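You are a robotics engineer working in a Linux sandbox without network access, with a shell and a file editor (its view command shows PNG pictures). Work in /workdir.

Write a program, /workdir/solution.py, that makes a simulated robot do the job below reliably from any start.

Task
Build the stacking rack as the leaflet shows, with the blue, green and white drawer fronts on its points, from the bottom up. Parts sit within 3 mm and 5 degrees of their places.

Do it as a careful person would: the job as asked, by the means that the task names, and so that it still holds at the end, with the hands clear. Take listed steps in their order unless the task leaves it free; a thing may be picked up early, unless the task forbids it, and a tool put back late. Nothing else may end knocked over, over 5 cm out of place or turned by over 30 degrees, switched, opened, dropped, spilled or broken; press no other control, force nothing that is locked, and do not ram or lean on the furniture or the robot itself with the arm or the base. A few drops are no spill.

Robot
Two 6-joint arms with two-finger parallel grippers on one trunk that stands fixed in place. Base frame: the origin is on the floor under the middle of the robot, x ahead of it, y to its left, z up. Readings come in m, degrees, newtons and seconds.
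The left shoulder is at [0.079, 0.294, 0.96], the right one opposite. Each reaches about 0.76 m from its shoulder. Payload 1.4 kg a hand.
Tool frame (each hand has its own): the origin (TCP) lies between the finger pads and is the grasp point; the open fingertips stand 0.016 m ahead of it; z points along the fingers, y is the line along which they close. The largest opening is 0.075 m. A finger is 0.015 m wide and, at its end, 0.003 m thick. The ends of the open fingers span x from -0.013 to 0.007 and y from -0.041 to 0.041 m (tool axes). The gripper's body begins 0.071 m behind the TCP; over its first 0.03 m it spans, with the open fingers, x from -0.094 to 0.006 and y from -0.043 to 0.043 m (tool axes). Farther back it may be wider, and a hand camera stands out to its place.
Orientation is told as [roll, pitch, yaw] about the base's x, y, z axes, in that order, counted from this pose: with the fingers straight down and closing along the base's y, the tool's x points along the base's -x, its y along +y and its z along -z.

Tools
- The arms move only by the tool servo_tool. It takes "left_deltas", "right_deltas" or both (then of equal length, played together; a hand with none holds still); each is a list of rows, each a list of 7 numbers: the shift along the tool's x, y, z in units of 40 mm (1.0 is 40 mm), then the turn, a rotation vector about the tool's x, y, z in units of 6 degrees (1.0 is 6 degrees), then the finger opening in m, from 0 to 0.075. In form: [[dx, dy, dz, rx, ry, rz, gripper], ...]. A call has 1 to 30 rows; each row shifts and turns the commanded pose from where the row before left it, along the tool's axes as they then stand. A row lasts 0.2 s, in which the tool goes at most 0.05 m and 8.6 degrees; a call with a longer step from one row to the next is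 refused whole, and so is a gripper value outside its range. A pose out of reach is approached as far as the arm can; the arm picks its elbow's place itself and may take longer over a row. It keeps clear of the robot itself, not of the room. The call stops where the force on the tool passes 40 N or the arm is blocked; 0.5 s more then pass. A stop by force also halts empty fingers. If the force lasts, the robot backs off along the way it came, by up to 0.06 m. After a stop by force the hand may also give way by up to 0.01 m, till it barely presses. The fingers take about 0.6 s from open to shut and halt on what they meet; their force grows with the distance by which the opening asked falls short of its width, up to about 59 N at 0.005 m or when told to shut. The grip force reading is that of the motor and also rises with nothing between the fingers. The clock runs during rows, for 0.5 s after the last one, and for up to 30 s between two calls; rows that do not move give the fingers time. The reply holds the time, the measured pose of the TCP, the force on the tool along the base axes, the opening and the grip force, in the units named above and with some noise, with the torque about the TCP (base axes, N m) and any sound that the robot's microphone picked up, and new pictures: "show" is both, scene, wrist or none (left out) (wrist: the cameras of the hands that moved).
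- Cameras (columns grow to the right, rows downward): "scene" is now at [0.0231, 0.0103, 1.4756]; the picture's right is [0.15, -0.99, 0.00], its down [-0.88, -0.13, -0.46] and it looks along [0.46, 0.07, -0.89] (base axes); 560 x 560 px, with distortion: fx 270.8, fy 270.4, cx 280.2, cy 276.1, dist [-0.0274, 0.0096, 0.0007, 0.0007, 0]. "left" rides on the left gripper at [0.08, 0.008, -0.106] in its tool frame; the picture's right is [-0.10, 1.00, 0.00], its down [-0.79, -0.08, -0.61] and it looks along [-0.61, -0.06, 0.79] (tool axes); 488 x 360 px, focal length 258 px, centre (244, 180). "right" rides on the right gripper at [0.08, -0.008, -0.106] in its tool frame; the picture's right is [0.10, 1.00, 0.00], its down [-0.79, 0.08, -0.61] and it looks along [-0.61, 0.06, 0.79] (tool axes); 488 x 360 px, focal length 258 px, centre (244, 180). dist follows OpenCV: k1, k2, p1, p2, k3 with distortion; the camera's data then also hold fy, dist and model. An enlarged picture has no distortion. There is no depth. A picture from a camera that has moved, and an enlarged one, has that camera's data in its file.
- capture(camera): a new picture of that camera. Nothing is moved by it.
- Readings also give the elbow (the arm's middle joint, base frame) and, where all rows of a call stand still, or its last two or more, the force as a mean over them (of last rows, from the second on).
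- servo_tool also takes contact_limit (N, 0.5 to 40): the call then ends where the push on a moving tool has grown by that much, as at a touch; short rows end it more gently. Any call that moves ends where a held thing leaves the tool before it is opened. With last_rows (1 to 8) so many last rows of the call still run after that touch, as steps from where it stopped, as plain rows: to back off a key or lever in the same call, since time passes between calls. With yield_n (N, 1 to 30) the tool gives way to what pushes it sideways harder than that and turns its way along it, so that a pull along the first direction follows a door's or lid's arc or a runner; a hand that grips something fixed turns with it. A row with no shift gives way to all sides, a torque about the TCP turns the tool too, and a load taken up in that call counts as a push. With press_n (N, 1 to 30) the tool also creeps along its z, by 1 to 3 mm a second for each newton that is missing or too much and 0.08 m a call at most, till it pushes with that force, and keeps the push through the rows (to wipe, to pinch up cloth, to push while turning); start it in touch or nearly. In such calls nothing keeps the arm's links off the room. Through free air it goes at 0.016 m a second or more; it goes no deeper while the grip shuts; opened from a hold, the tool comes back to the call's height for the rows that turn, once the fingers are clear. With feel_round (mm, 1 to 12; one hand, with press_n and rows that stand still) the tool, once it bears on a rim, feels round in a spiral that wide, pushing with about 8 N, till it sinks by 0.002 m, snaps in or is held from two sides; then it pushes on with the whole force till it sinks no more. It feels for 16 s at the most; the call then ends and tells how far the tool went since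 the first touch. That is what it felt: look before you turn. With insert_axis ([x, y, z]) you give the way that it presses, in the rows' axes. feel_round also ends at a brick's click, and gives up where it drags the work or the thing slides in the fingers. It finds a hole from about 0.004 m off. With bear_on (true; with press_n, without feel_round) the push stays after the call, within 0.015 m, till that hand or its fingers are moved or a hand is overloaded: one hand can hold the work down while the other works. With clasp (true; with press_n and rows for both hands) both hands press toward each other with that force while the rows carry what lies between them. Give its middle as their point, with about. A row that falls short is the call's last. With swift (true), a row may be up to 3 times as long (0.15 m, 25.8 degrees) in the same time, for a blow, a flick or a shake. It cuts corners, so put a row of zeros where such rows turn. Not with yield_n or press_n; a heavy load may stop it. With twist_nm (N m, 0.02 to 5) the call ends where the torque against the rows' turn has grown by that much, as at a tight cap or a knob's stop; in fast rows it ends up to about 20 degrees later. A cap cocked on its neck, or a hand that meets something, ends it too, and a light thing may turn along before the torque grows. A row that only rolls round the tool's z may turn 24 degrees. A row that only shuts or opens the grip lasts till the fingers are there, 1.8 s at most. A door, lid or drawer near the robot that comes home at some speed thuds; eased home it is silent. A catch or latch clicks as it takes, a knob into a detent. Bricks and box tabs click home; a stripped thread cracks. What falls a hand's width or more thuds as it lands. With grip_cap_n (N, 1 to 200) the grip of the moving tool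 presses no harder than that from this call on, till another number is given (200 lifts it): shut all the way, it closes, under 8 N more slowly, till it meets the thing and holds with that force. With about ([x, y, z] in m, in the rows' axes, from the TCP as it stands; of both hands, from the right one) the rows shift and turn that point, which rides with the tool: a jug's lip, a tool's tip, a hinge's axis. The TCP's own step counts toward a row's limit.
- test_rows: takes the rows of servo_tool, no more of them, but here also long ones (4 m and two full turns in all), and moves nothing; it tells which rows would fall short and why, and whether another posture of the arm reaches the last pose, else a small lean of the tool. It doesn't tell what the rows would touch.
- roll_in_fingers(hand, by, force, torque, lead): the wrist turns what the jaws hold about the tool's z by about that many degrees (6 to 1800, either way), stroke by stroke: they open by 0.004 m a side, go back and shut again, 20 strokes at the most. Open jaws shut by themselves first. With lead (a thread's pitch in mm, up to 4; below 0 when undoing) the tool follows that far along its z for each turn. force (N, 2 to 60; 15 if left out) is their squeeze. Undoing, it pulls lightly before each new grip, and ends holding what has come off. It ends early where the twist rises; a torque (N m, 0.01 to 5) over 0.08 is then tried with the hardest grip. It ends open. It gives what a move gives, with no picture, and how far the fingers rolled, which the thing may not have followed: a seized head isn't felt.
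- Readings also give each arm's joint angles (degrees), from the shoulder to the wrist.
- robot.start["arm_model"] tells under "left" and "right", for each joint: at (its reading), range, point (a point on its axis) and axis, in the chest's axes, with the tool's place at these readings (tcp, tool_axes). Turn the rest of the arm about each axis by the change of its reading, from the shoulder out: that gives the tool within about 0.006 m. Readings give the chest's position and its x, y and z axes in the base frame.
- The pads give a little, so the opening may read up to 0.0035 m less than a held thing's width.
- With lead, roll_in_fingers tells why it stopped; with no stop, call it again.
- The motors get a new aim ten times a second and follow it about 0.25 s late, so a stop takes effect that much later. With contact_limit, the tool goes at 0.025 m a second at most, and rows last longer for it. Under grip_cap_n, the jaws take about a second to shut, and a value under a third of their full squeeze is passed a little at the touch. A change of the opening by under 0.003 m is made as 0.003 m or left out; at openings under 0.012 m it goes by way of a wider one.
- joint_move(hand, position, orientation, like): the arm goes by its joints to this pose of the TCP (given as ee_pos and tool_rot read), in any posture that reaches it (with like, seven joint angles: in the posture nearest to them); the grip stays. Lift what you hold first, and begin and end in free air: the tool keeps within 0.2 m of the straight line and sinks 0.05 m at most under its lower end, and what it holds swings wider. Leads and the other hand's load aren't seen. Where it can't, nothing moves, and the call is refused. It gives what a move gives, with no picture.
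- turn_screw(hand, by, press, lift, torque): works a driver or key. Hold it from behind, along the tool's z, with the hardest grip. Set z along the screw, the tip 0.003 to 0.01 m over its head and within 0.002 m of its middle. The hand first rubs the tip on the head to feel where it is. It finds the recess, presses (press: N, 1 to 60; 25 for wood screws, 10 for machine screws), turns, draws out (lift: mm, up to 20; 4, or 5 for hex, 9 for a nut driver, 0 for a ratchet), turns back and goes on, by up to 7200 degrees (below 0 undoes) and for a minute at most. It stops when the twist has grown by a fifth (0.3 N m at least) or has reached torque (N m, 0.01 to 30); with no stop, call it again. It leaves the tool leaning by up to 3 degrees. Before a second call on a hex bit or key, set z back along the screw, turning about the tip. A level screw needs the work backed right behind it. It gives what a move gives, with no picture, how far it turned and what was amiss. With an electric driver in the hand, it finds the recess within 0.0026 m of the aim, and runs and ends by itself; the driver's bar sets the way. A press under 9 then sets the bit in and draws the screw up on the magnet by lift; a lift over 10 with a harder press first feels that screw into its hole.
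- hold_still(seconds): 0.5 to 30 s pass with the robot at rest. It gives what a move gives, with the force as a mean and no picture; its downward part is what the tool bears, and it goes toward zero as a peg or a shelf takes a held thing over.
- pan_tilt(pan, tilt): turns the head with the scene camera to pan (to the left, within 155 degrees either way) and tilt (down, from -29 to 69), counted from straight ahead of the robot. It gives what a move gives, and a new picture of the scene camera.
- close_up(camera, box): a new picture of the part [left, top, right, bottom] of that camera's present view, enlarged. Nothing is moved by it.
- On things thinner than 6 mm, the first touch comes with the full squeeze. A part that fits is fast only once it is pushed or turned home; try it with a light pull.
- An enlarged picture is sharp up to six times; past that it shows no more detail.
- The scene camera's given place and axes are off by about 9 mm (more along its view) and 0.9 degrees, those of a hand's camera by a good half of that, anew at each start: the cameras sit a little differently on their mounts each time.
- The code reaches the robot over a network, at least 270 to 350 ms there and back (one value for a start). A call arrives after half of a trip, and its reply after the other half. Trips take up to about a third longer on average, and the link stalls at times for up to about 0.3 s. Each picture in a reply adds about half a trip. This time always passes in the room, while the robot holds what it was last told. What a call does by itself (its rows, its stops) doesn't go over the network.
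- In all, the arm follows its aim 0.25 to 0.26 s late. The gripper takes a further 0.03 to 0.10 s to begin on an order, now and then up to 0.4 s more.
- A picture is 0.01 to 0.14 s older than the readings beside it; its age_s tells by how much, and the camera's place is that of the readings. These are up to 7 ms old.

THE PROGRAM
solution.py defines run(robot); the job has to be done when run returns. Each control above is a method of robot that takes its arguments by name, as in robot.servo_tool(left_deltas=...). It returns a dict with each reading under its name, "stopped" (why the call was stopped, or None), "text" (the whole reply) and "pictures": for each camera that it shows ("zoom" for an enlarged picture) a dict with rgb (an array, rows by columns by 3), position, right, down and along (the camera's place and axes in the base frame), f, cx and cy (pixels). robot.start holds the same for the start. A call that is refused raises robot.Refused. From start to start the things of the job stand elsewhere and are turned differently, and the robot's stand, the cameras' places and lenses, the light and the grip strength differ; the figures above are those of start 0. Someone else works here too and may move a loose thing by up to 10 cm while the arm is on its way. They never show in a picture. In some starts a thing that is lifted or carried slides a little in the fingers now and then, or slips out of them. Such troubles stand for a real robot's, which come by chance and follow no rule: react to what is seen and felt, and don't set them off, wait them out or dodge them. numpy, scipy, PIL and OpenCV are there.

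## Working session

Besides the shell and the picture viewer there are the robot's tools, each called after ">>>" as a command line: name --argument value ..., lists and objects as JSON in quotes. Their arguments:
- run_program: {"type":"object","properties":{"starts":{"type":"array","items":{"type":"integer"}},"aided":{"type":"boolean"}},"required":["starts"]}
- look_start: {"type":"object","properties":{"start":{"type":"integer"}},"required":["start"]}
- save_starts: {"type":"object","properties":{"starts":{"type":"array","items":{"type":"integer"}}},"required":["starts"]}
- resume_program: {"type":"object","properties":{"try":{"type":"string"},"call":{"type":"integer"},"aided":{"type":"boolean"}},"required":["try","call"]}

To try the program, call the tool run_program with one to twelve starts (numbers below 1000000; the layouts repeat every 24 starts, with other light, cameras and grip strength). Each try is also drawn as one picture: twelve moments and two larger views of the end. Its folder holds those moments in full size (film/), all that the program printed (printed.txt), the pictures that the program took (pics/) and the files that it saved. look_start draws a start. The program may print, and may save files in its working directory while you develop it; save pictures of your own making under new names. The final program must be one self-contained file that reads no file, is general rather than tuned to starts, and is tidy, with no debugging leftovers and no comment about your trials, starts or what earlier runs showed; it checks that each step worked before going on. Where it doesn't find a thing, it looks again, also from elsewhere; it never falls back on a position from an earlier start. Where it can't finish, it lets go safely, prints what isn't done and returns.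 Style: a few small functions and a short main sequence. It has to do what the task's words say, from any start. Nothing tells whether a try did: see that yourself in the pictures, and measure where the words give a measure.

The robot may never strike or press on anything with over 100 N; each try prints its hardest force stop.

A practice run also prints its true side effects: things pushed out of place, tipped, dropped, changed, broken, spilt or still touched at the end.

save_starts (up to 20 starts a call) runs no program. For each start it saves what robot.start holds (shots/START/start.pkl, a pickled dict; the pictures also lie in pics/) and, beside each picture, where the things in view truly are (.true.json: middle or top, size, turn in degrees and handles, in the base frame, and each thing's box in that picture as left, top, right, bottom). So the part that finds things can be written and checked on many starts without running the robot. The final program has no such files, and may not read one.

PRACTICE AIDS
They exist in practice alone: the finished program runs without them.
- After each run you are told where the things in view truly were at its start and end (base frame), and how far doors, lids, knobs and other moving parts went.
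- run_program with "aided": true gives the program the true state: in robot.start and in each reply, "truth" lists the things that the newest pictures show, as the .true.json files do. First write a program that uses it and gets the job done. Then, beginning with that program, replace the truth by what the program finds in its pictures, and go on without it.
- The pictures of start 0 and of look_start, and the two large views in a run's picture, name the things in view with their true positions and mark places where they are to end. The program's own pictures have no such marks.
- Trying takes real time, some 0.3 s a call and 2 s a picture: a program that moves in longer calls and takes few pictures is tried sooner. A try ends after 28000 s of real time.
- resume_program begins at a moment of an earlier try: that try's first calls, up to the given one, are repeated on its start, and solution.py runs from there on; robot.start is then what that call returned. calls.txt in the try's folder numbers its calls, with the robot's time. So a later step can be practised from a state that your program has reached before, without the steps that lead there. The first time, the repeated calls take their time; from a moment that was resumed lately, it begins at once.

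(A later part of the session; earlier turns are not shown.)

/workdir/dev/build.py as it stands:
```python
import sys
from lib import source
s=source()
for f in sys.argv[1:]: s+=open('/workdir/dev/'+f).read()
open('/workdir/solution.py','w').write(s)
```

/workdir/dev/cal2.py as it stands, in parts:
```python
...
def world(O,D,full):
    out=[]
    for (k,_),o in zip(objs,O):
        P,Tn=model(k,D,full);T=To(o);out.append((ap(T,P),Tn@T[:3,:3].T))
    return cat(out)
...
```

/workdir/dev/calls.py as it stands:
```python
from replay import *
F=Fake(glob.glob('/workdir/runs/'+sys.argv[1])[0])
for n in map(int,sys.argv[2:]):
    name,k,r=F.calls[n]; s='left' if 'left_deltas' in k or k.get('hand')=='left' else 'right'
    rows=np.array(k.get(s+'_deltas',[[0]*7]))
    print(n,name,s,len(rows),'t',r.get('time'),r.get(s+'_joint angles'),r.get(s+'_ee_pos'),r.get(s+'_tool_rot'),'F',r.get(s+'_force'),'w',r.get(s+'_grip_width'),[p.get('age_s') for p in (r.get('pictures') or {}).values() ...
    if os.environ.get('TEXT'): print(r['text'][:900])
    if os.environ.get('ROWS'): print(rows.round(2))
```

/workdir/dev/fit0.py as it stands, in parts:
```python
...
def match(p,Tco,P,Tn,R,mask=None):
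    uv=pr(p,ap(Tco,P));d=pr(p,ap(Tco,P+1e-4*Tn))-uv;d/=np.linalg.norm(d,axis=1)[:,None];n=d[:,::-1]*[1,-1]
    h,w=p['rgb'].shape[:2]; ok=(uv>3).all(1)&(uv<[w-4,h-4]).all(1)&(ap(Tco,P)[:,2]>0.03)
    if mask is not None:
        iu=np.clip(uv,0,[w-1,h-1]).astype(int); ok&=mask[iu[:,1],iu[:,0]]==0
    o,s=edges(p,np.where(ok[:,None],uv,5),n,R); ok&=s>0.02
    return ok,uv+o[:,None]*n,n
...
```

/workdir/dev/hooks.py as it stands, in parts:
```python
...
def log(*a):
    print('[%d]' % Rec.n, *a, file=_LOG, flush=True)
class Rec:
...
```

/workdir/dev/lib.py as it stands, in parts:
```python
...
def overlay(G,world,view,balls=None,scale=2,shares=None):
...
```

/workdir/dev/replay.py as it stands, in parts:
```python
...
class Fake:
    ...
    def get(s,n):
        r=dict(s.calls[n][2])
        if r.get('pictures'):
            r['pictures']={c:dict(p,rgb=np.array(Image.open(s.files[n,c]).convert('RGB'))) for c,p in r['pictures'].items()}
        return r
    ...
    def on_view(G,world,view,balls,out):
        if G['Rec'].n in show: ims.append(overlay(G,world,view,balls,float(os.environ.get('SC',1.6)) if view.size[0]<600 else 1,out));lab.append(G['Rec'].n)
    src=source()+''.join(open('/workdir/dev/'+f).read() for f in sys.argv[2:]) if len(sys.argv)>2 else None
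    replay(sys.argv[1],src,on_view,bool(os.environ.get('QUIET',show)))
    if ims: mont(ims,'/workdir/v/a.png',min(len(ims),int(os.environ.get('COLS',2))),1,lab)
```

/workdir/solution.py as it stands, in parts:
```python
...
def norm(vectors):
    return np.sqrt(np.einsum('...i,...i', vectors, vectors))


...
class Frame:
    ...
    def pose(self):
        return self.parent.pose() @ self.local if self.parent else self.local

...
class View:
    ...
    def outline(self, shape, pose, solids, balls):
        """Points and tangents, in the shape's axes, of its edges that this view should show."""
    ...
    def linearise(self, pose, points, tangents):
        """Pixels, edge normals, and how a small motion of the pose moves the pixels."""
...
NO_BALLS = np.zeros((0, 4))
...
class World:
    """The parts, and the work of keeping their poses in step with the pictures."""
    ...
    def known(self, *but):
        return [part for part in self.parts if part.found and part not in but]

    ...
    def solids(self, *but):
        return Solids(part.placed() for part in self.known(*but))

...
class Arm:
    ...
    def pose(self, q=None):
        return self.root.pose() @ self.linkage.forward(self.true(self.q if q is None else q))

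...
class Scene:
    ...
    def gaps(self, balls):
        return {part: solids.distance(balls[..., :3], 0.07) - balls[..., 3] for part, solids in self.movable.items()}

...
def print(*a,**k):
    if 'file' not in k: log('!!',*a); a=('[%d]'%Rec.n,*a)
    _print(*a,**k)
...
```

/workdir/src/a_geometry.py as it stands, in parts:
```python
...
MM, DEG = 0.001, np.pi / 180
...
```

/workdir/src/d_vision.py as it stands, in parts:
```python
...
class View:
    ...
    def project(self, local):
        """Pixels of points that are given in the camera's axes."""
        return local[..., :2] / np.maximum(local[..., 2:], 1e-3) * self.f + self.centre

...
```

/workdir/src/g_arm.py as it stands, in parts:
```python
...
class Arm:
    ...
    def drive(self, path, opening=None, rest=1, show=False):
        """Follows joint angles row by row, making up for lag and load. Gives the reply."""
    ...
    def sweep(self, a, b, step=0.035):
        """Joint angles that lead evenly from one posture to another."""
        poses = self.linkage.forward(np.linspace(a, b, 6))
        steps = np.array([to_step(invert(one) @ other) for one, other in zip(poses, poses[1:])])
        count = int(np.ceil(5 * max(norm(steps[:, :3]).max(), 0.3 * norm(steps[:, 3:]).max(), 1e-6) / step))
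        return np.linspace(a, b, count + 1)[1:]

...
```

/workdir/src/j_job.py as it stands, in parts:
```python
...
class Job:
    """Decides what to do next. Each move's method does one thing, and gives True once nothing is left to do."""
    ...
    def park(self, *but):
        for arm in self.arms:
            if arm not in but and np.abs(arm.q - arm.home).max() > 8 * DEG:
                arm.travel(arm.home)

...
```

```bash
cd /workdir/dev; cat > an16.py <<'E'
"""wide refit of the arm's joints at some calls"""
from replay import *
import copy
run=sys.argv[1]; show=list(map(int,sys.argv[2:])); os.environ['UPTO']=str(max(show)); ims=[];lab=[]
d=glob.glob(f'/workdir/runs/{run}')[0]
src=open(d+'/solution.py').read()+'''
_o2=World.observe
def _o3(self,view,balls=NO_BALLS,doubts=(),limit=.5):
    PRE(self,view,balls); return _o2(self,view,balls,doubts,limit)
World.observe=_o3
'''
G={'REPLAY':True}; exec(compile(src,'s','exec'),G); G['log']=lambda *a:None; D=np.pi/180
def pre(w,v,b):
    if G['Rec'].n not in show: return
    arm=v.camera.parent; v0=arm.drift.value.copy(); best=[]; rng=np.random.default_rng(0); S=w.solids()
    def score(x):
        arm.drift.value=v0+x; s=n=0
        for p in w.known(arm.held):
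            if np.linalg.norm((p.pose()-v.camera.pose())[:3,3])>.45: continue
            P,T=v.outline(p.shape,p.pose(),S,b)
            if len(P)<5: continue
            uv,nn,_=v.linearise(p.pose(),P,T); dd=np.round(np.arctan2(nn[:,1],nn[:,0])/np.pi*8).astype(int)%8
            g=v.gaps[dd,(uv[:,1]+.5).astype(int),(uv[:,0]+.5).astype(int)]/4; s+=np.exp(-.5*(g/2.5)**2).sum(); n+=len(P)
        return s/(n+30)
    for j in range(6):
        r=[(round(score(a*D*np.eye(6)[j]),2),a) for a in np.arange(-9,9.1,.5)]; print(G['Rec'].n,'joint',j,max(r))
    arm.drift.value=v0; print('offset',arm.offset.value/D,'drift',v0/D,'q',arm.q/D)
G['PRE']=pre; G['_print']=lambda *a,**k:None
try: G['run'](Fake(d))
except End: pass
E
python3 an16.py 019_start129 244 286 503 544
```

```text
244 joint 0 (np.float64(0.23), np.float64(9.0))
244 joint 1 (np.float64(0.51), np.float64(2.5))
244 joint 2 (np.float64(0.51), np.float64(3.0))
244 joint 3 (np.float64(0.42), np.float64(4.0))
244 joint 4 (np.float64(0.14), np.float64(-2.5))
244 joint 5 (np.float64(0.19), np.float64(8.5))
offset [ 1.73  0.85 -1.16  4.27 -0.24  1.1 ] drift [-0.    0.    0.   -0.01  0.01 -0.01] q [-24.51  59.95  26.22  56.8  -18.38 -31.24]
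286 joint 0 (np.float64(0.11), np.float64(-1.0))
286 joint 1 (np.float64(0.35), np.float64(5.0))
286 joint 2 (np.float64(0.5), np.float64(7.0))
286 joint 3 (np.float64(0.33), np.float64(8.5))
286 joint 4 (np.float64(0.11), np.float64(1.5))
286 joint 5 (np.float64(0.11), np.float64(-8.5))
offset [ 1.88  0.82 -0.9   4.21 -0.18  0.95] drift [ 0.01 -0.01  0.03 -0.02 -0.02  0.01] q [-25.13  58.16  26.81  55.2  -18.66 -30.99]
503 joint 0 (np.float64(0.42), np.float64(0.5))
503 joint 1 (np.float64(0.43), np.float64(0.5))
503 joint 2 (np.float64(0.47), np.float64(3.0))
503 joint 3 (np.float64(0.4), np.float64(-0.5))
503 joint 4 (np.float64(0.44), np.float64(-1.0))
503 joint 5 (np.float64(0.42), np.float64(2.0))
offset [ 2.02  0.97 -0.87  4.15 -0.05  0.96] drift [ 0.01 -0.01  0.    0.    0.    0.02] q [-6.82 51.53 27.75 77.96 21.88 53.66]
544 joint 0 (np.float64(0.31), np.float64(1.5))
544 joint 1 (np.float64(0.39), np.float64(1.5))
544 joint 2 (np.float64(0.46), np.float64(6.0))
544 joint 3 (np.float64(0.31), np.float64(2.0))
544 joint 4 (np.float64(0.39), np.float64(-1.5))
544 joint 5 (np.float64(0.38), np.float64(5.0))
offset [ 2.06  0.94 -0.8   4.09 -0.05  0.86] drift [ 0.01 -0.03 -0.06 -0.01  0.02  0.03] q [-3.86 51.73 23.99 78.19 29.21 54.86]
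```

```bash
cd /workdir/dev; python3 calls.py 019_start129 244 245 246 264 265 286 287 503 504 544 545 | cut -c1-190; python3 - <<'E'
from replay import *
F=Fake(glob.glob('/workdir/runs/019_start129')[0]); print(F.start['arm_model']['left']['range'])
E
ROWS=1 python3 calls.py 019_start129 244 | tail -12; grep -n "^ *24[3-5]\b" ../runs/019_start129/calls.txt | cut -c1-200
```

```text
244 servo_tool left 21 t 703.7 [24.5, 60.0, 0.0, 26.2, 56.8, 108.4, 31.2] [0.6213, 0.078, 0.9551] [-7.3, -40.2, 15.6] F [-6.5, 3.5, -2.0] w 0.0209 [0.083] 
245 servo_tool left 3 t 705.5 [24.5, 60.3, 0.0, 25.2, 57.1, 108.4, 31.2] [0.6223, 0.0775, 0.9568] [-7.5, -40.4, 15.8] F [-0.9, -0.7, -0.7] w 0.0209 [] 
246 servo_tool left 9 t 708.1 [24.6, 54.1, 0.0, 31.5, 52.9, 108.7, 31.3] [0.6221, 0.0778, 0.9891] [-11.0, -43.7, 18.3] F [2.5, -2.2, 0.1] w 0.0209 [0.086] 
264 servo_tool left 18 t 753.2 [24.4, 60.2, 0.0, 27.0, 54.7, 108.3, 30.9] [0.627, 0.0767, 0.9519] [-8.1, -41.0, 15.9] F [-8.7, 3.7, -3.1] w 0.0206 [0.104] 
265 servo_tool left 3 t 755.0 [24.3, 60.2, 0.0, 27.1, 54.7, 108.2, 30.9] [0.627, 0.077, 0.9509] [-8.0, -40.9, 15.9] F [-5.3, 2.5, -2.5] w 0.0206 [] 
286 servo_tool left 14 t 810.8 [25.1, 58.6, 0.0, 25.9, 55.7, 108.7, 31.0] [0.6231, 0.0711, 0.9731] [-9.3, -42.5, 16.3] F [-8.8, 3.6, -2.4] w 0.0206 [0.093] 
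287 servo_tool left 3 t 812.5 [25.1, 59.4, 0.0, 25.6, 56.6, 108.6, 31.0] [0.6211, 0.0722, 0.9652] [-8.1, -41.4, 15.5] F [-7.0, 3.7, -2.8] w 0.0206 [] 
503 servo_tool left 20 t 1417.6 [6.8, 51.6, 0.0, 27.6, 78.1, 68.0, -53.8] [0.5786, 0.2089, 0.9961] [7.2, -30.4, -66.9] F [-4.4, 0.4, -3.2] w 0.0229 [0.098] 
504 servo_tool left 3 t 1419.4 [6.8, 51.6, 0.0, 27.2, 78.1, 68.0, -53.8] [0.5793, 0.2091, 0.9985] [7.7, -30.7, -67.2] F [-4.3, 0.1, -2.4] w 0.0229 [] 
544 servo_tool left 5 t 1521.7 [3.9, 51.9, 0.0, 23.7, 78.4, 60.8, -54.9] [0.5868, 0.2148, 1.0185] [7.8, -37.7, -68.3] F [-9.3, -0.1, -3.2] w 0.0226 [0.099] 
545 servo_tool left 3 t 1523.5 [3.8, 52.2, 0.0, 23.7, 76.5, 60.8, -54.9] [0.5943, 0.2142, 1.0176] [9.4, -38.3, -69.3] F [-7.4, -0.5, -4.2] w 0.0226 [] 
[[-148.0, 173.0], [-88.0, 118.0], [0.0, 0.0], [2.0, 175.0], [-88.0, 88.0], [2.0, 178.0], [-118.0, 118.0]]
 [ 0.21 -0.74 -0.17  0.39 -0.01  0.43  0.  ]
 [ 0.22 -0.74 -0.17  0.39 -0.01  0.42  0.  ]
 [ 0.24 -0.74 -0.17  0.39 -0.01  0.42  0.  ]
 [ 0.25 -0.75 -0.17  0.39 -0.    0.42  0.  ]
 [ 0.27 -0.75 -0.17  0.39 -0.    0.42  0.  ]
 [ 0.28 -0.75 -0.17  0.4  -0.    0.42  0.  ]
 [ 0.29 -0.75 -0.17  0.4   0.    0.42  0.  ]
 [ 0.31 -0.75 -0.18  0.4   0.    0.42  0.  ]
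 [ 0.32 -0.75 -0.18  0.4   0.    0.41  0.  ]
 [ 0.33 -0.75 -0.18  0.4   0.01  0.41  0.  ]
 [ 0.    0.    0.    0.    0.    0.    0.  ]
 [ 0.    0.    0.    0.    0.    0.    0.  ]]
243:243 698.3 s servo_tool
244:244 703.7 s servo_tool
245:245 705.5 s servo_tool
```

```bash
cd /workdir/dev; cat > an17.py <<'E'
from replay import *
import re
rows=[]
for d in sorted(glob.glob('/workdir/runs/'+sys.argv[1])):
    F=Fake(d)
    for l in open(d+'/dev.log'):
        m=re.match(r'\[(\d+)\]   see cam([\d.]+)mm/([\d.]+) (.*)',l)
        if not m: continue
        n=int(m[1]); name,k,r=F.calls[n]
        if name!='servo_tool': continue
        s='left' if 'left_deltas' in k else 'right'; q=r[s+'_joint angles']
        if q[3]>36: continue
        sh=[float(x.split(':')[1]) for x in m[4].split('inhand')[0].split() if x[0]!='*' or 'inhand' not in l]
        prev=F.calls[n-1][2].get(s+'_joint angles',[0]*7)[3]
        rows.append((q[3],prev,d[-3:],n,s[0],len(k[s+'_deltas']),m[2],m[3],np.round(np.mean(sh),2) if sh else -1,len(sh),np.round(np.linalg.norm(r[s+'_force']),1)))
for r in sorted(rows): 
    if r[0]<31 or r[8]<.55: print(*r,sep='\t')
print(len(rows))
E
python3 an17.py '019*' | awk '{printf "%s | ", $0; if (NR%2==0) print ""}' | tr '\t' ' ' | head -90
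```

```text
13.3 13.6 120 517 l 3 2.6 0.86 0.89 8 2.9 | 13.3 14.6 120 529 l 3 2.2 0.61 0.5 8 4.4 | 
13.5 13.3 120 497 l 3 4.8 1.11 0.77 7 2.1 | 13.5 13.5 120 495 l 3 1.9 0.44 0.5 7 3.6 | 
13.6 13.3 120 499 l 3 2.4 0.43 0.85 7 1.9 | 13.6 13.3 120 539 l 3 2.4 0.44 0.82 9 2.2 | 
13.9 14.0 120 515 l 3 2.5 0.96 0.79 7 2.6 | 14.0 15.8 120 513 l 3 2.6 0.85 0.89 7 2.5 | 
14.1 16.1 120 537 l 5 1.5 0.77 0.76 8 3.3 | 14.5 14.8 120 511 l 3 4.1 1.11 0.43 7 3.3 | 
14.5 18.2 120 527 l 3 1.6 0.34 0.49 8 1.2 | 14.6 14.2 120 493 l 3 2.5 0.43 0.54 8 3.9 | 
14.9 19.1 120 553 l 4 1.2 0.98 0.87 7 1.0 | 15.3 13.6 120 531 l 3 1.4 0.24 0.88 8 1.5 | 
15.6 15.3 120 505 l 2 3.6 0.96 0.83 7 0.9 | 15.7 16.3 120 521 l 1 2.9 1.08 0.87 8 2.2 | 
16.2 13.5 120 501 l 3 4.5 1.26 0.87 7 3.1 | 16.2 16.6 120 489 l 23 0.9 0.33 0.52 8 2.5 | 
16.3 13.6 120 541 l 3 1.7 0.37 0.82 8 1.8 | 16.3 14.9 120 555 l 3 1.6 0.66 0.9 7 0.7 | 
16.7 24.1 122 312 l 9 0.5 0.15 0.88 2 1.0 | 17.1 15.3 120 533 l 3 1.7 0.33 0.42 8 3.4 | 
17.6 17.6 120 525 l 3 1.1 0.32 0.89 8 3.2 | 17.7 13.8 120 507 l 3 2.1 0.45 0.86 7 1.7 | 
17.8 16.1 120 509 l 3 1.6 0.46 0.86 7 1.6 | 18.3 15.7 120 523 l 3 2.8 0.63 0.89 8 3.4 | 
18.5 16.2 120 557 l 3 0.2 0.12 0.34 6 5.1 | 18.7 20.1 120 550 l 7 2.3 0.37 0.34 9 5.0 | 
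18.8 15.0 120 543 l 3 1.5 0.14 0.4 8 5.9 | 19.8 19.3 120 547 l 3 0.3 0.12 0.81 9 8.1 | 
20.0 19.7 120 545 l 3 1.3 0.65 0.79 9 7.8 | 20.1 19.8 120 549 l 3 4.1 1.05 0.65 9 19.9 | 
20.9 38.4 124 274 l 11 1.5 0.14 0.9 2 2.5 | 21.3 16.7 122 313 l 9 1.2 0.14 0.88 2 1.4 | 
21.3 21.3 122 314 l 9 0.3 0.07 0.9 2 4.2 | 21.8 18.7 120 551 l 2 1.2 0.54 0.85 9 16.6 | 
22.8 82.9 120 486 l 14 4.3 1.43 0.48 8 9.6 | 22.9 23.6 120 559 l 4 4.0 1.01 0.68 6 7.6 | 
23.7 57.5 129 544 l 5 3.9 1.21 0.4 7 9.8 | 24.1 24.5 122 311 l 10 0.8 0.16 0.76 5 0.8 | 
24.3 14.4 120 491 l 2 5.3 1.12 0.38 6 3.9 | 24.4 98.6 125 168 l 15 2.2 0.56 0.9 5 4.2 | 
24.5 19.8 122 310 l 5 1.7 0.26 0.78 4 7.5 | 25.5 17.1 120 534 l 7 1.5 0.32 0.78 8 1.4 | 
25.5 25.5 120 535 l 2 0.1 0.01 0.8 8 0.7 | 25.9 106.9 129 286 l 14 1.6 0.37 0.08 2 9.8 | 
26.1 49.0 120 33 r 19 4.7 1.06 0.84 2 0.6 | 26.2 102.3 129 244 l 21 1.6 0.40 0.11 3 7.6 | 
26.5 43.0 121 157 l 16 2.5 0.79 0.82 8 1.8 | 26.8 30.4 120 215 l 9 2.2 0.74 0.82 5 3.9 | 
26.8 71.4 127 362 l 19 6.0 1.20 0.88 1 8.9 | 26.9 27.4 120 503 l 2 1.3 0.28 0.6 7 7.6 | 
27.0 43.5 120 279 l 20 3.0 0.79 0.93 3 4.9 | 27.0 116.1 129 264 l 18 3.4 0.90 0.13 3 9.9 | 
27.2 61.7 124 173 l 14 0.8 0.18 0.9 7 0.8 | 27.3 30.0 131 215 r 3 5.4 1.18 0.88 6 9.9 | 
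27.3 49.7 131 254 l 20 0.7 0.13 0.92 2 3.4 | 27.4 16.2 120 502 l 7 1.6 0.49 0.5 6 10.5 | 
27.4 28.8 128 274 l 10 1.0 0.24 0.82 3 1.3 | 27.5 74.4 126 139 l 19 2.0 0.50 0.21 3 10.2 | 
27.6 0 130 228 l 26 1.5 0.17 0.93 1 9.0 | 27.6 82.1 129 503 l 20 2.4 0.77 0.48 5 5.5 | 
27.9 52.3 129 162 l 24 3.5 0.32 0.89 7 10.2 | 28.0 32.1 122 295 l 9 0.0 0.00 -1 0 1.2 | 
28.1 0 125 246 l 27 2.8 0.55 0.88 1 1.3 | 28.3 33.4 123 193 l 9 0.9 0.12 0.9 6 0.7 | 
28.7 44.0 129 223 l 18 1.4 0.32 0.97 1 2.8 | 28.7 74.7 123 187 l 17 1.5 0.25 0.93 6 2.5 | 
28.8 58.9 128 273 l 13 2.4 0.54 0.91 3 1.0 | 29.0 47.1 129 122 l 16 3.2 0.77 0.86 8 10.2 | 
29.0 47.2 124 132 l 26 2.2 0.22 0.95 7 2.8 | 29.1 49.9 124 224 l 11 0.8 0.18 0.94 3 2.5 | 
29.1 62.8 125 136 l 23 1.5 0.43 0.92 5 1.4 | 29.1 78.0 128 197 l 23 2.9 0.90 0.92 2 8.0 | 
29.3 25.4 131 356 r 4 2.3 0.42 0.88 6 8.7 | 29.3 116.6 130 279 l 19 1.9 0.41 0.92 4 3.5 | 
29.4 30.6 128 294 l 9 1.0 0.21 0.89 2 4.5 | 29.4 33.6 127 370 l 9 0.0 0.00 -1 0 2.3 | 
29.5 116.1 129 524 l 15 1.5 0.46 0.56 4 8.6 | 29.6 30.6 120 519 l 2 0.7 0.28 0.53 8 5.5 | 
29.6 34.2 128 289 l 9 0.4 0.08 0.85 3 9.2 | 29.6 43.5 128 332 l 18 0.0 0.00 -1 0 4.2 | 
29.7 30.3 120 314 l 20 2.0 0.57 0.86 5 1.2 | 29.7 43.2 123 322 r 10 1.1 0.11 0.89 7 0.6 | 
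29.7 67.6 129 461 r 19 2.6 0.29 0.86 5 1.9 | 29.7 100.9 124 70 l 17 1.5 0.37 0.93 5 1.5 | 
29.9 49.0 122 289 l 20 2.6 0.37 0.9 1 0.4 | 30.1 45.6 126 315 r 10 1.3 0.19 0.91 7 2.1 | 
30.2 82.8 127 341 l 13 1.6 0.49 0.91 4 3.9 | 30.3 45.5 120 313 l 10 1.0 0.23 0.92 3 9.5 | 
30.4 26.8 127 363 l 10 2.9 0.48 0.84 1 2.9 | 30.4 29.6 128 290 l 9 1.0 0.17 0.86 3 3.6 | 
30.4 81.7 129 180 r 17 3.5 0.50 0.89 7 3.1 | 30.5 72.4 122 130 l 25 0.7 0.22 0.92 7 2.4 | 
30.6 13.3 120 518 l 7 5.7 1.18 0.79 8 7.6 | 30.6 47.7 128 287 l 19 2.1 0.50 0.92 3 5.1 | 
30.6 52.6 130 138 l 19 1.5 0.32 0.94 6 3.1 | 30.7 31.6 120 212 l 10 0.6 0.25 0.91 6 8.3 | 
30.7 46.3 125 141 l 10 0.9 0.26 0.93 7 1.9 | 30.7 110.1 129 567 l 29 0.6 0.22 0.88 4 4.9 | 
30.9 36.5 124 279 l 19 1.9 0.24 0.9 4 1.4 | 30.9 82.1 120 308 l 17 2.0 0.45 0.92 3 6.5 | 
31.3 117.9 128 352 l 18 0.0 0.00 -1 0 12.0 | 31.5 33.3 125 251 l 9 0.1 0.00 -1 0 3.5 | 
32.5 59.7 120 285 l 5 1.8 0.41 0.19 3 12.3 | 35.0 79.1 130 256 r 15 3.3 0.81 0.46 3 4.0 | 
35.1 36.1 123 337 l 9 0.0 0.00 -1 0 2.5 | 35.4 38.7 125 360 l 9 0.0 0.00 -1 0 1.2 | 
182 | 
```

```bash
cd /workdir/dev; cat > x7.py <<'E'


def run(robot):
    robot=Rec(robot); job=Job(robot); a=job.arms[0]; job.park(a)
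    def flow(p,q):
        g=[cv2.cvtColor(np.ascontiguousarray(x['rgb']),cv2.COLOR_RGB2GRAY).astype(np.float32)[:130] for x in (p,q)]
        return np.round(cv2.phaseCorrelate(*g,cv2.createHanningWindow(g[0].shape[::-1],cv2.CV_32F))[0],1)
    for el,step,rest in ((26,.035,2),(30,.035,2),(36,.035,2),(45,.035,2),(26,.035,5),(26,.012,2),(26,.035,2),(32,.035,2)):
        A=np.array([10,15,100,40,-20,-36.])*DEG; B=np.array([-24.5,60-(el-26)*.6,el,56.8-(el-26)*.4,-18.4,-31.2])*DEG
        a.drive(a.sweep(a.q,A)); t0=Rec.me.last['time']; path=a.sweep(A,B,step); r=a.drive(path,rest=rest,show=True); out=[r]
        for i in range(3): out.append(a.drive([],rest=1,show=True))
        log(el,step,rest,'rows',len(path),'dt %.1f'%(r['time']-t0))
        for o in out: log('   ',o['left_joint angles'],o['left_force'],flow(out[-1]['pictures']['left'],o['pictures']['left']))
E
python3 build.py hooks.py x7.py
```

```text
(no output)
```

>>> run_program --starts '[129]' --aided true

```text
start 129: the program ran to its end; ended at 98 s after 42 calls; force stops 0; side effects: none; picture: runs/020_start129/film.png
truly, at the start (base frame, m): rack base middle [0.519, 0.113, 0.764], turned -81.0 degrees; pointed rail middle [0.3, -0.081, 0.751], turned 3.0 degrees; pointed rail middle [0.365, -0.046, 0.751], turned 8.0 degrees; blue slab front middle [0.465, 0.417, 0.761], turned -91.0 degrees; rack post middle [0.371, -0.256, 0.785], turned -119.0 degrees; rack post middle [0.415, -0.236, 0.785], turned -79.0 degrees; rack post middle [0.5, -0.143, 0.785], turned -86.0 degrees; rack post middle [0.63, -0.194, 0.785], turned -80.0 degrees; pointed rail middle [0.43, -0.117, 0.751], turned -4.0 degrees; pointed rail middle [0.759, 0.069, 0.751], turned 142.0 degrees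; green slab front middle [0.614, 0.417, 0.761], turned -106.0 degrees; rack post middle [0.317, -0.244, 0.785], turned -127.0 degrees; rack post middle [0.469, -0.23, 0.785], turned -114.0 degrees; rack post middle [0.543, -0.226, 0.785], turned -74.0 degrees; rack post middle [0.513, -0.291, 0.785], turned -91.0 degrees; pointed rail middle [0.63, -0.096, 0.751], turned 89.0 degrees
truly, at the end (base frame, m): rack base middle [0.519, 0.113, 0.764], turned -81.0 degrees; pointed rail middle [0.3, -0.081, 0.751], turned 3.0 degrees; pointed rail middle [0.365, -0.046, 0.751], turned 8.0 degrees; blue slab front middle [0.465, 0.417, 0.761], turned -91.0 degrees; rack post middle [0.371, -0.256, 0.785], turned -119.0 degrees; rack post middle [0.415, -0.236, 0.785], turned -79.0 degrees; rack post middle [0.5, -0.143, 0.785], turned -86.0 degrees; rack post middle [0.63, -0.194, 0.785], turned -80.0 degrees; pointed rail middle [0.43, -0.117, 0.751], turned -4.0 degrees; pointed rail middle [0.759, 0.069, 0.751], turned 142.0 degrees; green slab front middle [0.614, 0.417, 0.761], turned -106.0 degrees; rack post middle [0.317, -0.244, 0.785], turned -127.0 degrees; rack post middle [0.469, -0.23, 0.785], turned -114.0 degrees; rack post middle [0.543, -0.226, 0.785], turned -74.0 degrees; rack post middle [0.513, -0.291, 0.785], turned -91.0 degrees; pointed rail middle [0.63, -0.096, 0.751], turned 89.0 degrees
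```

```bash
cat /workdir/runs/020*/dev.log
```

```text
[6] 26 0.035 2 rows 12 dt 3.7
[6]     [24.6, 58.9, 0.0, 28.9, 55.8, 108.3, 31.4] [-5.6, 2.8, -3.0] [-6.  21.1]
[6]     [24.6, 58.9, 0.0, 28.3, 55.8, 108.3, 31.4] [-6.0, 3.5, -2.3] [-0.1  0.7]
[6]     [24.6, 58.9, 0.0, 28.3, 55.8, 108.3, 31.4] [-6.2, 1.8, -2.4] [-0.1  0.6]
[6]     [24.6, 58.9, 0.0, 28.3, 55.8, 108.3, 31.4] [-4.1, 3.2, -2.6] [0.  0.5]
[11] 30 0.035 2 rows 12 dt 3.9
[11]     [24.7, 56.5, 0.0, 31.9, 54.2, 108.7, 31.4] [8.3, -4.7, 2.4] [0.  0.4]
[11]     [24.6, 56.6, 0.0, 31.9, 54.3, 108.7, 31.4] [1.7, -1.2, 0.6] [0.  0.5]
[11]     [24.6, 56.6, 0.0, 31.9, 54.3, 108.7, 31.4] [1.2, 0.0, 0.4] [0.  0.5]
[11]     [24.6, 56.6, 0.0, 31.9, 54.3, 108.7, 31.4] [1.8, -0.7, -0.1] [0.  0.5]
[16] 36 0.035 2 rows 11 dt 3.5
[16]     [24.4, 53.9, 0.0, 35.7, 52.8, 108.2, 31.4] [-2.6, 1.7, -1.0] [-0.   0.5]
[16]     [24.4, 53.9, 0.0, 35.7, 52.8, 108.2, 31.4] [-2.1, 1.6, -0.7] [-0.1  0.5]
[16]     [24.4, 53.9, 0.0, 35.7, 52.8, 108.2, 31.4] [-2.6, 1.0, -1.2] [-0.   0.5]
[16]     [24.4, 53.9, 0.0, 35.7, 52.8, 108.2, 31.4] [-2.1, 0.6, -0.9] [0.  0.5]
[21] 45 0.035 2 rows 11 dt 3.6
[21]     [24.5, 48.2, 0.0, 45.2, 49.1, 108.3, 31.3] [-8.2, 4.3, -1.9] [ 0.4 -0.1]
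[21]     [24.4, 48.1, 0.0, 45.3, 49.2, 108.3, 31.2] [-2.1, 0.5, 0.2] [-0.1  0.5]
[21]     [24.4, 48.1, 0.0, 45.3, 49.2, 108.3, 31.2] [-1.6, 1.7, -0.9] [-0.   0.5]
[21]     [24.4, 48.1, 0.0, 45.3, 49.2, 108.3, 31.2] [-2.3, 0.2, -0.2] [0.  0.5]
[26] 26 0.035 5 rows 12 dt 4.3
[26]     [24.7, 59.3, 0.0, 29.0, 55.6, 108.7, 31.5] [-7.3, 4.6, -2.7] [-3.3 10.4]
[26]     [24.8, 59.2, 0.0, 28.6, 55.5, 108.7, 31.5] [0.2, 0.2, -0.9] [-0.   0.6]
[26]     [24.8, 59.2, 0.0, 28.6, 55.5, 108.7, 31.5] [1.0, -0.3, -0.8] [-0.   0.6]
[26]     [24.8, 59.2, 0.0, 28.6, 55.5, 108.7, 31.5] [0.2, -0.3, -0.3] [0.  0.5]
[32] 26 0.012 2 rows 33 dt 8.7
[32]     [24.5, 58.8, 0.0, 28.1, 55.6, 108.5, 31.5] [-1.9, 0.2, -1.3] [-0.1  0.4]
[32]     [24.5, 58.8, 0.0, 28.1, 55.6, 108.5, 31.5] [-1.8, 0.6, 0.0] [-0.1  0.5]
[32]     [24.5, 58.9, 0.0, 28.1, 55.6, 108.5, 31.5] [-1.7, 1.6, 0.3] [-0.   0.5]
[32]     [24.5, 58.9, 0.0, 28.1, 55.6, 108.5, 31.5] [-1.3, 1.3, -0.3] [0.  0.5]
[37] 26 0.035 2 rows 12 dt 3.6
[37]     [24.4, 57.9, 0.0, 32.0, 54.7, 108.5, 31.4] [-4.3, 2.7, -2.7] [-1.2  4.5]
[37]     [24.4, 57.9, 0.0, 31.6, 54.7, 108.5, 31.3] [-5.0, 2.3, -3.2] [-0.2  0.9]
[37]     [24.4, 57.9, 0.0, 31.6, 54.7, 108.5, 31.3] [-4.1, 2.0, -2.0] [-0.1  0.7]
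[37]     [24.4, 57.9, 0.0, 31.6, 54.7, 108.5, 31.3] [-4.4, 1.8, -2.4] [0.  0.5]
[42] 32 0.035 2 rows 12 dt 3.8
[42]     [24.5, 55.2, 0.0, 33.9, 53.3, 108.4, 31.2] [8.4, -4.1, 1.8] [ 0.8 -2.3]
[42]     [24.6, 55.2, 0.0, 34.1, 53.3, 108.4, 31.3] [1.0, 0.2, 0.6] [0.1 0.4]
[42]     [24.6, 55.2, 0.0, 34.1, 53.3, 108.4, 31.3] [1.7, -0.6, 0.1] [0.  0.5]
[42]     [24.6, 55.2, 0.0, 34.1, 53.3, 108.4, 31.3] [0.9, 0.0, -0.2] [0.  0.5]
```

```bash
cd /workdir/dev; sed -n '/^\[356\]/,/^\[378\]/p' ../runs/019_start124/dev.log | cut -c1-190; SC=1.25 COLS=3 SHOW="363 366 367 368 370 378" python3 replay.py 019_start124 >/dev/null
```

```text
[356]   see cam0.0mm/0.00 ti4:0.92 ti5:0.86 wh3:0.98 ba0:0.98 ra9:0.93 ra7:0.91 po19:0.90 po14:0.92 po17:0.79 po18:0.83 ra6:0.87 ra11:0.85 bl1:0.90 gr2:0.93 ra8:0.90 po15:0.92 po12:0.84 po16
[356] FRONT head wh3 [0.6 1.5] true [0.9 1.8]
[356]   offs wh3 [0.6 1.5 0.1] True
[356] == rescue done 17
[356] == fit done 17
[356] >> clasp left ti4 cost 0.6 skew 0 pitch 26 at [0.52 0.45 0.74] grip [-33.   0.  24.] head -0 t=0
[357]   see cam0.7mm/0.18 ra8:0.84 po14:0.90 ra10:0.84 po15:0.95 ba0:0.89 bl1:0.97 gr2:0.83 ra7:0.69 po13:0.92 po18:0.96 *ti4:0.83
[358]   see cam1.3mm/0.11 ra8:0.87 ra10:0.83 po15:0.91 ba0:0.89 po14:0.80 bl1:0.86 po13:0.96 gr2:0.90 *ti4:0.78
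[359]   see cam0.5mm/0.12 ra8:0.89 ra10:0.80 po15:0.91 ba0:0.86 po14:0.79 bl1:0.82 po13:0.93 *ti4:0.80
[360]   see cam0.6mm/0.08 ra8:0.88 ra10:0.80 po15:0.94 ba0:0.85 po14:0.77 bl1:0.79 po13:0.93 *ti4:0.84
[363]   see cam1.1mm/0.19 ra8:0.87 ra10:0.84 po15:0.94 ba0:0.84 po14:0.88 gr2:0.84 bl1:0.93 po13:0.99 *ti4:0.94 inhand [-2.7 -0.3 -0.8 -0.2  0.7  0.3]
[363] >> put ti4 [0.54 0.17 0.92] t=940
[364]   see cam0.3mm/0.16 wh3:0.91 po17:0.90 po18:0.89 po13:0.75 ra7:0.85 ra8:0.94 po14:0.81 *ti4:0.94 inhand [-0.1 -0.1 -0.1 -0.2  0.   0. ]
[365]   see cam0.7mm/0.14 wh3:0.87 ra9:0.82 *ti4:0.95 inhand [-0.  -0.   0.  -0.1  0.   0. ]
[365]   misfit 1.5 19.0
[366]   see cam0.2mm/0.04 wh3:0.87 ra9:0.66 po14:0.85 *ti4:0.95 inhand [ 0.  -0.   0.  -0.1 -0.   0. ]
[366]   misfit 1.1 19.0
[367]   see cam0.3mm/0.07 wh3:0.87 po14:0.92 ra9:0.91 *ti4:0.95 inhand [ 0.  -0.   0.  -0.1 -0.   0. ]
[367]   misfit 0.9 21.8
[368]   see cam0.2mm/0.04 wh3:0.89 ra9:0.85 *ti4:0.94 inhand [ 0.  -0.   0.1 -0.   0.   0. ]
[368]   misfit 1.8 6.9
[368] >> release width 22.6 t=956
[370]   see cam1.9mm/0.51 wh3:0.93 bl1:0.99 ra7:0.67 po14:0.81 po18:0.82 gr2:0.57 *ti4:0.96
[370]   misfit 5.2 -3.3
[370] !! Trouble: the tie does not sit right.
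[371] == survey done 17
[378]   see cam0.1mm/0.00 ti5:0.86 wh3:0.98 ba0:0.97 po19:0.90 po14:0.92 ra9:0.80 po17:0.82 ra7:0.88 ra6:0.88 ra11:0.84 gr2:0.94 bl1:0.96 po15:0.84 po12:0.80 po16:0.96 po18:0.72 ra8:0.89 ra1
```

View /workdir/v/a.png

```text
read_image /workdir/v/a.png failed: ret.returncode=1, ret.stderr=b'convert: the picture is 5400x2400 pixels; each side may be at most 4096\n'
```

```bash
cd /workdir/dev; python3 - <<'E'
s=open('replay.py').read()
s=s.replace("""        if G['Rec'].n in show: ims.append(overlay(G,world,view,balls,float(os.environ.get('SC',1.6)) if view.size[0]<600 else 1,out));lab.append(G['Rec'].n)""",
"""        if G['Rec'].n in show:
            sc=float(os.environ.get('SC',1.6)); lab.append(G['Rec'].n)
            if view.size[0]<600: ims.append(overlay(G,world,view,balls,sc,out))
            else:
                z=float(os.environ.get('HZ',1.5)); o=overlay(G,world,view,balls,z,out) if not os.environ.get('RAW') else np.array(Image.fromarray(view.rgb).resize((int(1800*z),int(1200*z)),Image.BICUBIC))
                at=world.base.pose()[:3,3]+[0,0,.1] if not os.environ.get('AT') else np.array(eval(os.environ['AT']))
                u,v=(view.project(G['apply'](G['invert'](view.camera.pose()),at[None]))[0]*z).astype(int); w,h=int(244*sc),int(180*sc)
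                ims.append(o[max(v-h,0):v+h,max(u-w,0):u+w])""")
open('replay.py','w').write(s)
E
SC=1.25 COLS=3 SHOW="364 366 367 368 370 378" python3 replay.py 019_start124 >/dev/null
```

```text
(no output)
```

View /workdir/v/a.png

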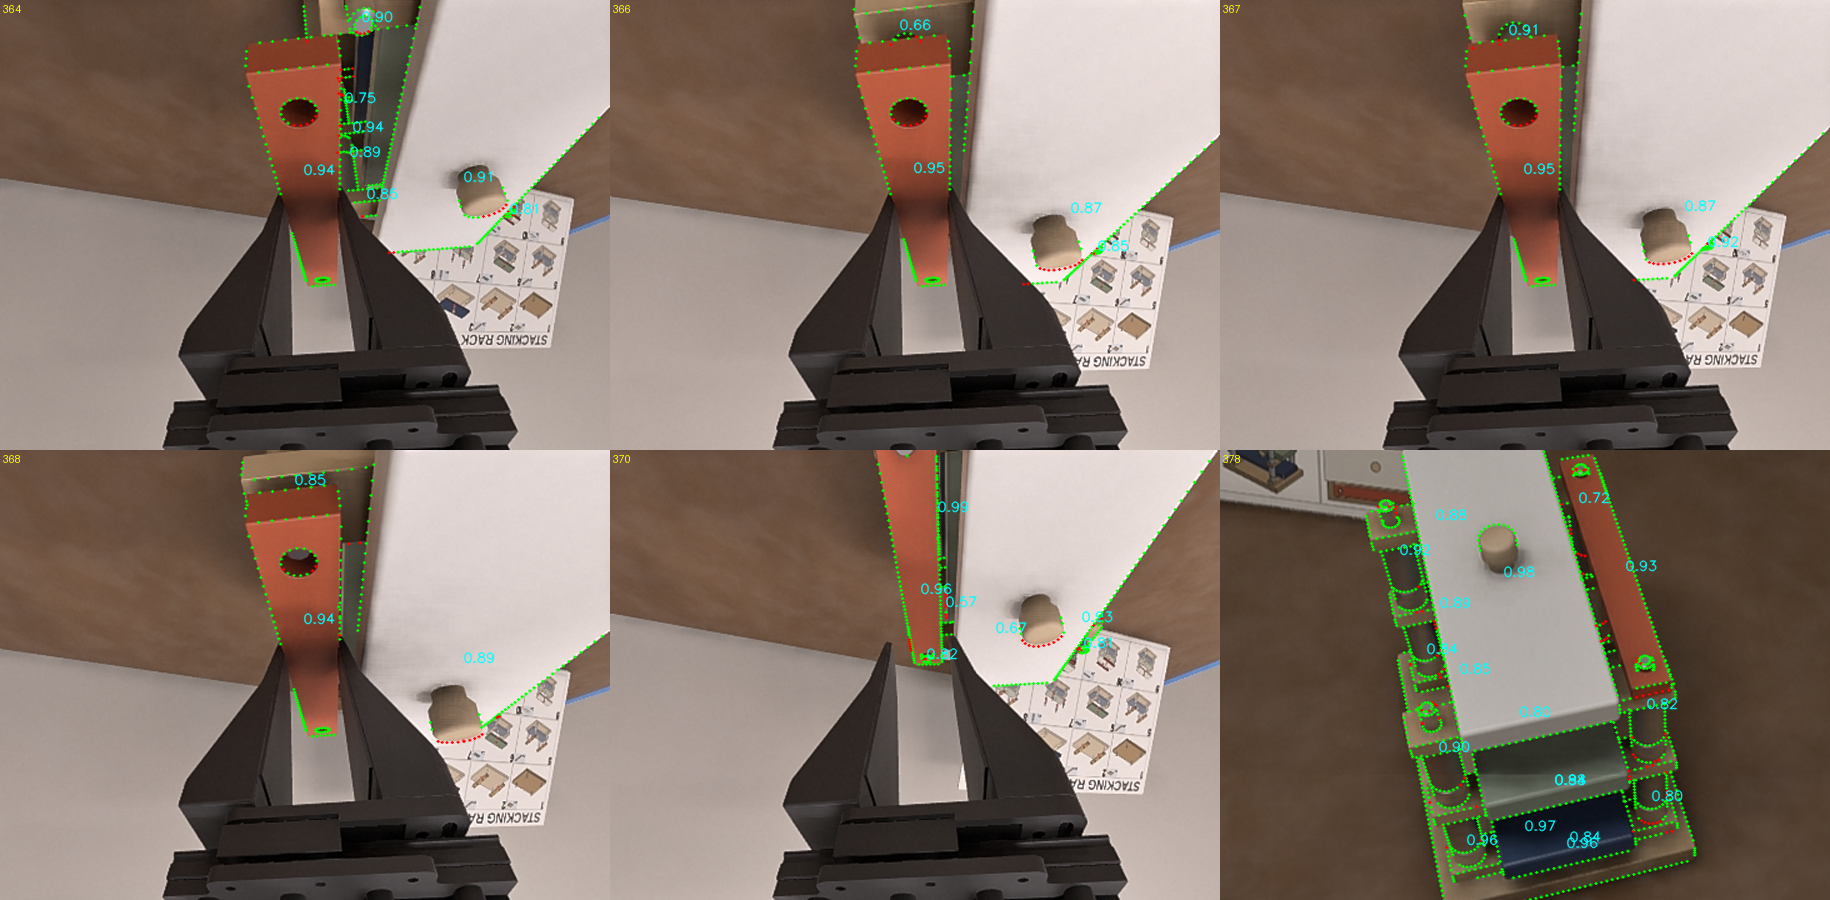

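```bash
cd /workdir/dev; TEXT=1 python3 calls.py 019_start121 117 | cut -c1-200 | head -8; python3 calls.py 019_start121 115 116 117 118 119| cut -c1-170;  python3 calls.py 019_start128 351 352 353 354 355 356 456 457 458 459| cut -c1-170; python3 calls.py 019_start131 65 66 156 157 361 362| cut -c1-170; python3 calls.py 019_start124 304 305 | cut -c1-170; grep -h "sound" ../runs/019*/dev.log | head; 
RAW=1 AT='[.4,-.15,.75]' SC=1.25 SHOW="128" python3 replay.py 019_start121 >/dev/null; cp ../v/a.png ../v/1.png;RAW=1 AT='[.45,-.15,.75]' SC=1.25 SHOW="365 468" python3 replay.py 019_start128 >/dev/null; cp ../v/a.png ../v/2.png; RAW=1 AT='[.55,-.2,.75]' SC=1.25 SHOW="168 373" python3 replay.py 019_start131 >/dev/null; cp ../v/a.png ../v/3.png;  RAW=1 AT='[.65,.3,.75]' SC=1.25 SHOW="327" python3 replay.py 019_start122 >/dev/null; cp ../v/a.png ../v/4.png; cd ../v; python3 -c "
from PIL import Image
o=Image.new('RGB',(1830,900))
o.paste(Image.open('1.png'),(0,0));o.paste(Image.open('2.png'),(610,0));o.paste(Image.open('3.png'),(0,450));o.paste(Image.open('4.png'),(1220,450));o.save('a.png')"
```

```text
117 servo_tool left 20 t 314.0 [62.3, 59.6, 0.0, 25.6, 71.4, 87.3, -0.3] [0.305, -0.1834, 0.9357] [-2.5, -23.4, -62.7] F [-1.7, 3.7, -0.4] w 0.0 [0.055] stopped in row 4 (left hand): the held thing le
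time: 314.0
left_ee_pos: [0.305, -0.1834, 0.9357]
left_tool_rot: [-2.5, -23.4, -62.7]
left_force: [-1.7, 3.7, -0.4]
left_wrist_torque: [-0.03, -0.03, 0.01]
left_grip_width: 0.0
left_gripper_force: 38.8
115 servo_tool left 3 t 309.0 [62.8, 57.5, 0.0, 60.9, 40.1, 87.2, -0.5] [0.2973, -0.1783, 0.7986] [-2.6, -21.6, -63.3] F [0.1, -1.4, 1.1] w 0.021 [] 
116 servo_tool left 9 t 311.7 [62.7, 56.1, 0.0, 55.9, 47.0, 87.3, -0.6] [0.2979, -0.1777, 0.8307] [-2.5, -21.0, -63.3] F [-1.0, 0.5, -1.1] w 0.021 [0.038] 
117 servo_tool left 20 t 314.0 [62.3, 59.6, 0.0, 25.6, 71.4, 87.3, -0.3] [0.305, -0.1834, 0.9357] [-2.5, -23.4, -62.7] F [-1.7, 3.7, -0.4] w 0.0 [0.055] stopped in row 4 
118 joint_move left 1 t 315.3 [62.4, 59.8, 0.0, 25.5, 71.5, 87.4, -0.3] [0.3041, -0.1834, 0.9347] [-2.5, -23.2, -62.8] F [-2.8, 5.2, -1.4] w 0.0 [] 
119 servo_tool left 3 t 316.8 [62.4, 59.9, 0.0, 24.8, 71.8, 87.4, -0.3] [0.3048, -0.1837, 0.937] [-2.4, -23.5, -62.7] F [-1.0, 1.9, -0.5] w 0.0 [] 
351 servo_tool left 9 t 905.5 [-22.1, 25.9, 0.0, 117.9, -5.5, 106.1, 22.4] [0.4717, 0.4992, 0.8298] [-4.9, -43.9, 52.6] F [-0.4, -0.3, -1.0] w 0.021 [0.034] 
352 servo_tool left 18 t 910.2 [16.6, 58.6, 0.0, 31.3, 48.2, 109.2, 28.9] [0.6648, 0.1564, 0.9548] [-8.8, -44.7, 23.3] F [-10.9, 3.4, -3.7] w 0.021 [0.036] 
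353 servo_tool left 3 t 911.9 [16.5, 58.8, 0.0, 31.5, 48.3, 109.2, 28.9] [0.6639, 0.157, 0.9521] [-8.3, -44.3, 23.1] F [-8.2, 3.1, -3.0] w 0.021 [] 
354 servo_tool left 9 t 914.5 [16.8, 55.8, 0.0, 31.0, 48.5, 110.1, 29.1] [0.6637, 0.1562, 0.9863] [-11.0, -47.2, 25.5] F [1.8, -0.3, -0.3] w 0.021 [0.038] 
355 servo_tool left 25 t 921.1 [-51.8, 27.3, 0.0, 111.0, 6.9, 63.1, -34.1] [0.3816, 0.6222, 0.8393] [1.0, -42.9, 8.8] F [1.8, 2.4, 0.0] w 0.0 [0.04] stopped in row 25 (le
356 joint_move left 1 t 922.4 [-51.8, 27.3, 0.0, 111.0, 7.0, 63.1, -34.1] [0.3817, 0.6221, 0.8393] [0.9, -42.9, 8.8] F [0.1, -0.3, 0.8] w 0.0 [] 
456 servo_tool left 3 t 1213.6 [-66.5, 36.9, 0.0, 117.2, 4.3, 45.3, -61.7] [0.302, 0.6322, 0.7653] [1.2, -48.6, -4.7] F [-0.9, -1.7, 1.7] w 0.0206 [] 
457 servo_tool left 9 t 1216.2 [-66.4, 30.6, 0.0, 117.2, 10.7, 45.2, -61.2] [0.3011, 0.6271, 0.8003] [0.6, -48.7, -4.0] F [0.2, 0.5, -0.5] w 0.0206 [0.022] 
458 servo_tool left 28 t 1218.3 [-63.8, 6.6, 0.0, 123.9, 27.4, 47.0, -61.2] [0.2862, 0.5671, 0.8949] [2.1, -47.3, -7.1] F [-0.2, 1.9, 0.8] w 0.0 [0.023] stopped in row 5 
459 joint_move left 1 t 1219.5 [-63.9, 6.6, 0.0, 123.9, 27.4, 47.0, -61.3] [0.2859, 0.5675, 0.8951] [2.1, -47.3, -7.0] F [-0.5, -0.2, 0.6] w 0.0 [] 
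65 servo_tool left 9 t 195.1 [-34.8, 38.4, 0.0, 92.0, 34.0, 80.1, -36.2] [0.4235, 0.5491, 0.8109] [1.5, -18.4, -3.0] F [1.0, -0.6, -4.3] w 0.0209 [0.033] 
66 servo_tool left 17 t 197.9 [-23.1, 32.2, 0.0, 78.5, 52.7, 84.7, -18.9] [0.4653, 0.4712, 0.9101] [0.6, -17.4, 3.3] F [-1.0, -0.1, 0.1] w 0.0 [0.026] stopped in row 6 (l
156 servo_tool left 3 t 435.8 [47.1, 57.8, 0.0, 62.1, 31.5, 89.8, -1.3] [0.4429, -0.1112, 0.798] [0.5, -28.5, -48.5] F [1.1, -1.9, 0.9] w 0.0207 [] 
157 servo_tool left 9 t 438.6 [47.1, 55.2, 0.0, 59.0, 36.9, 89.9, -1.3] [0.4432, -0.1114, 0.8329] [0.6, -28.9, -48.6] F [1.0, -1.6, 0.9] w 0.0 [0.034] stopped in row 9 (l
361 servo_tool right 9 t 1012.3 [-3.3, 74.0, 0.0, 36.6, 47.4, 45.1, -62.3] [0.6517, -0.244, 0.7914] [-2.4, -48.9, 69.3] F [-0.7, -0.3, -1.0] w 0.0248 [0.04] 
362 servo_tool right 17 t 1014.9 [0.6, 67.0, 0.0, 27.5, 58.7, 49.1, -55.9] [0.6499, -0.2121, 0.8935] [-4.0, -47.5, 68.5] F [-4.5, -0.8, 0.0] w 0.0 [0.018] stopped in row 
304 servo_tool right 17 t 801.6 [50.5, 37.8, 0.0, 106.0, -3.4, 124.7, 34.1] [0.4294, 0.0309, 0.8098] [-0.5, -50.7, 3.7] F [1.3, 0.4, 0.0] w 0.0248 [0.089] 
305 servo_tool right 9 t 804.1 [50.2, 40.6, 0.0, 107.6, -8.0, 124.5, 34.5] [0.4286, 0.0282, 0.7877] [0.4, -50.7, 2.8] F [-0.4, 0.1, -0.7] w 0.0 [0.096] stopped in row 6 (
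```

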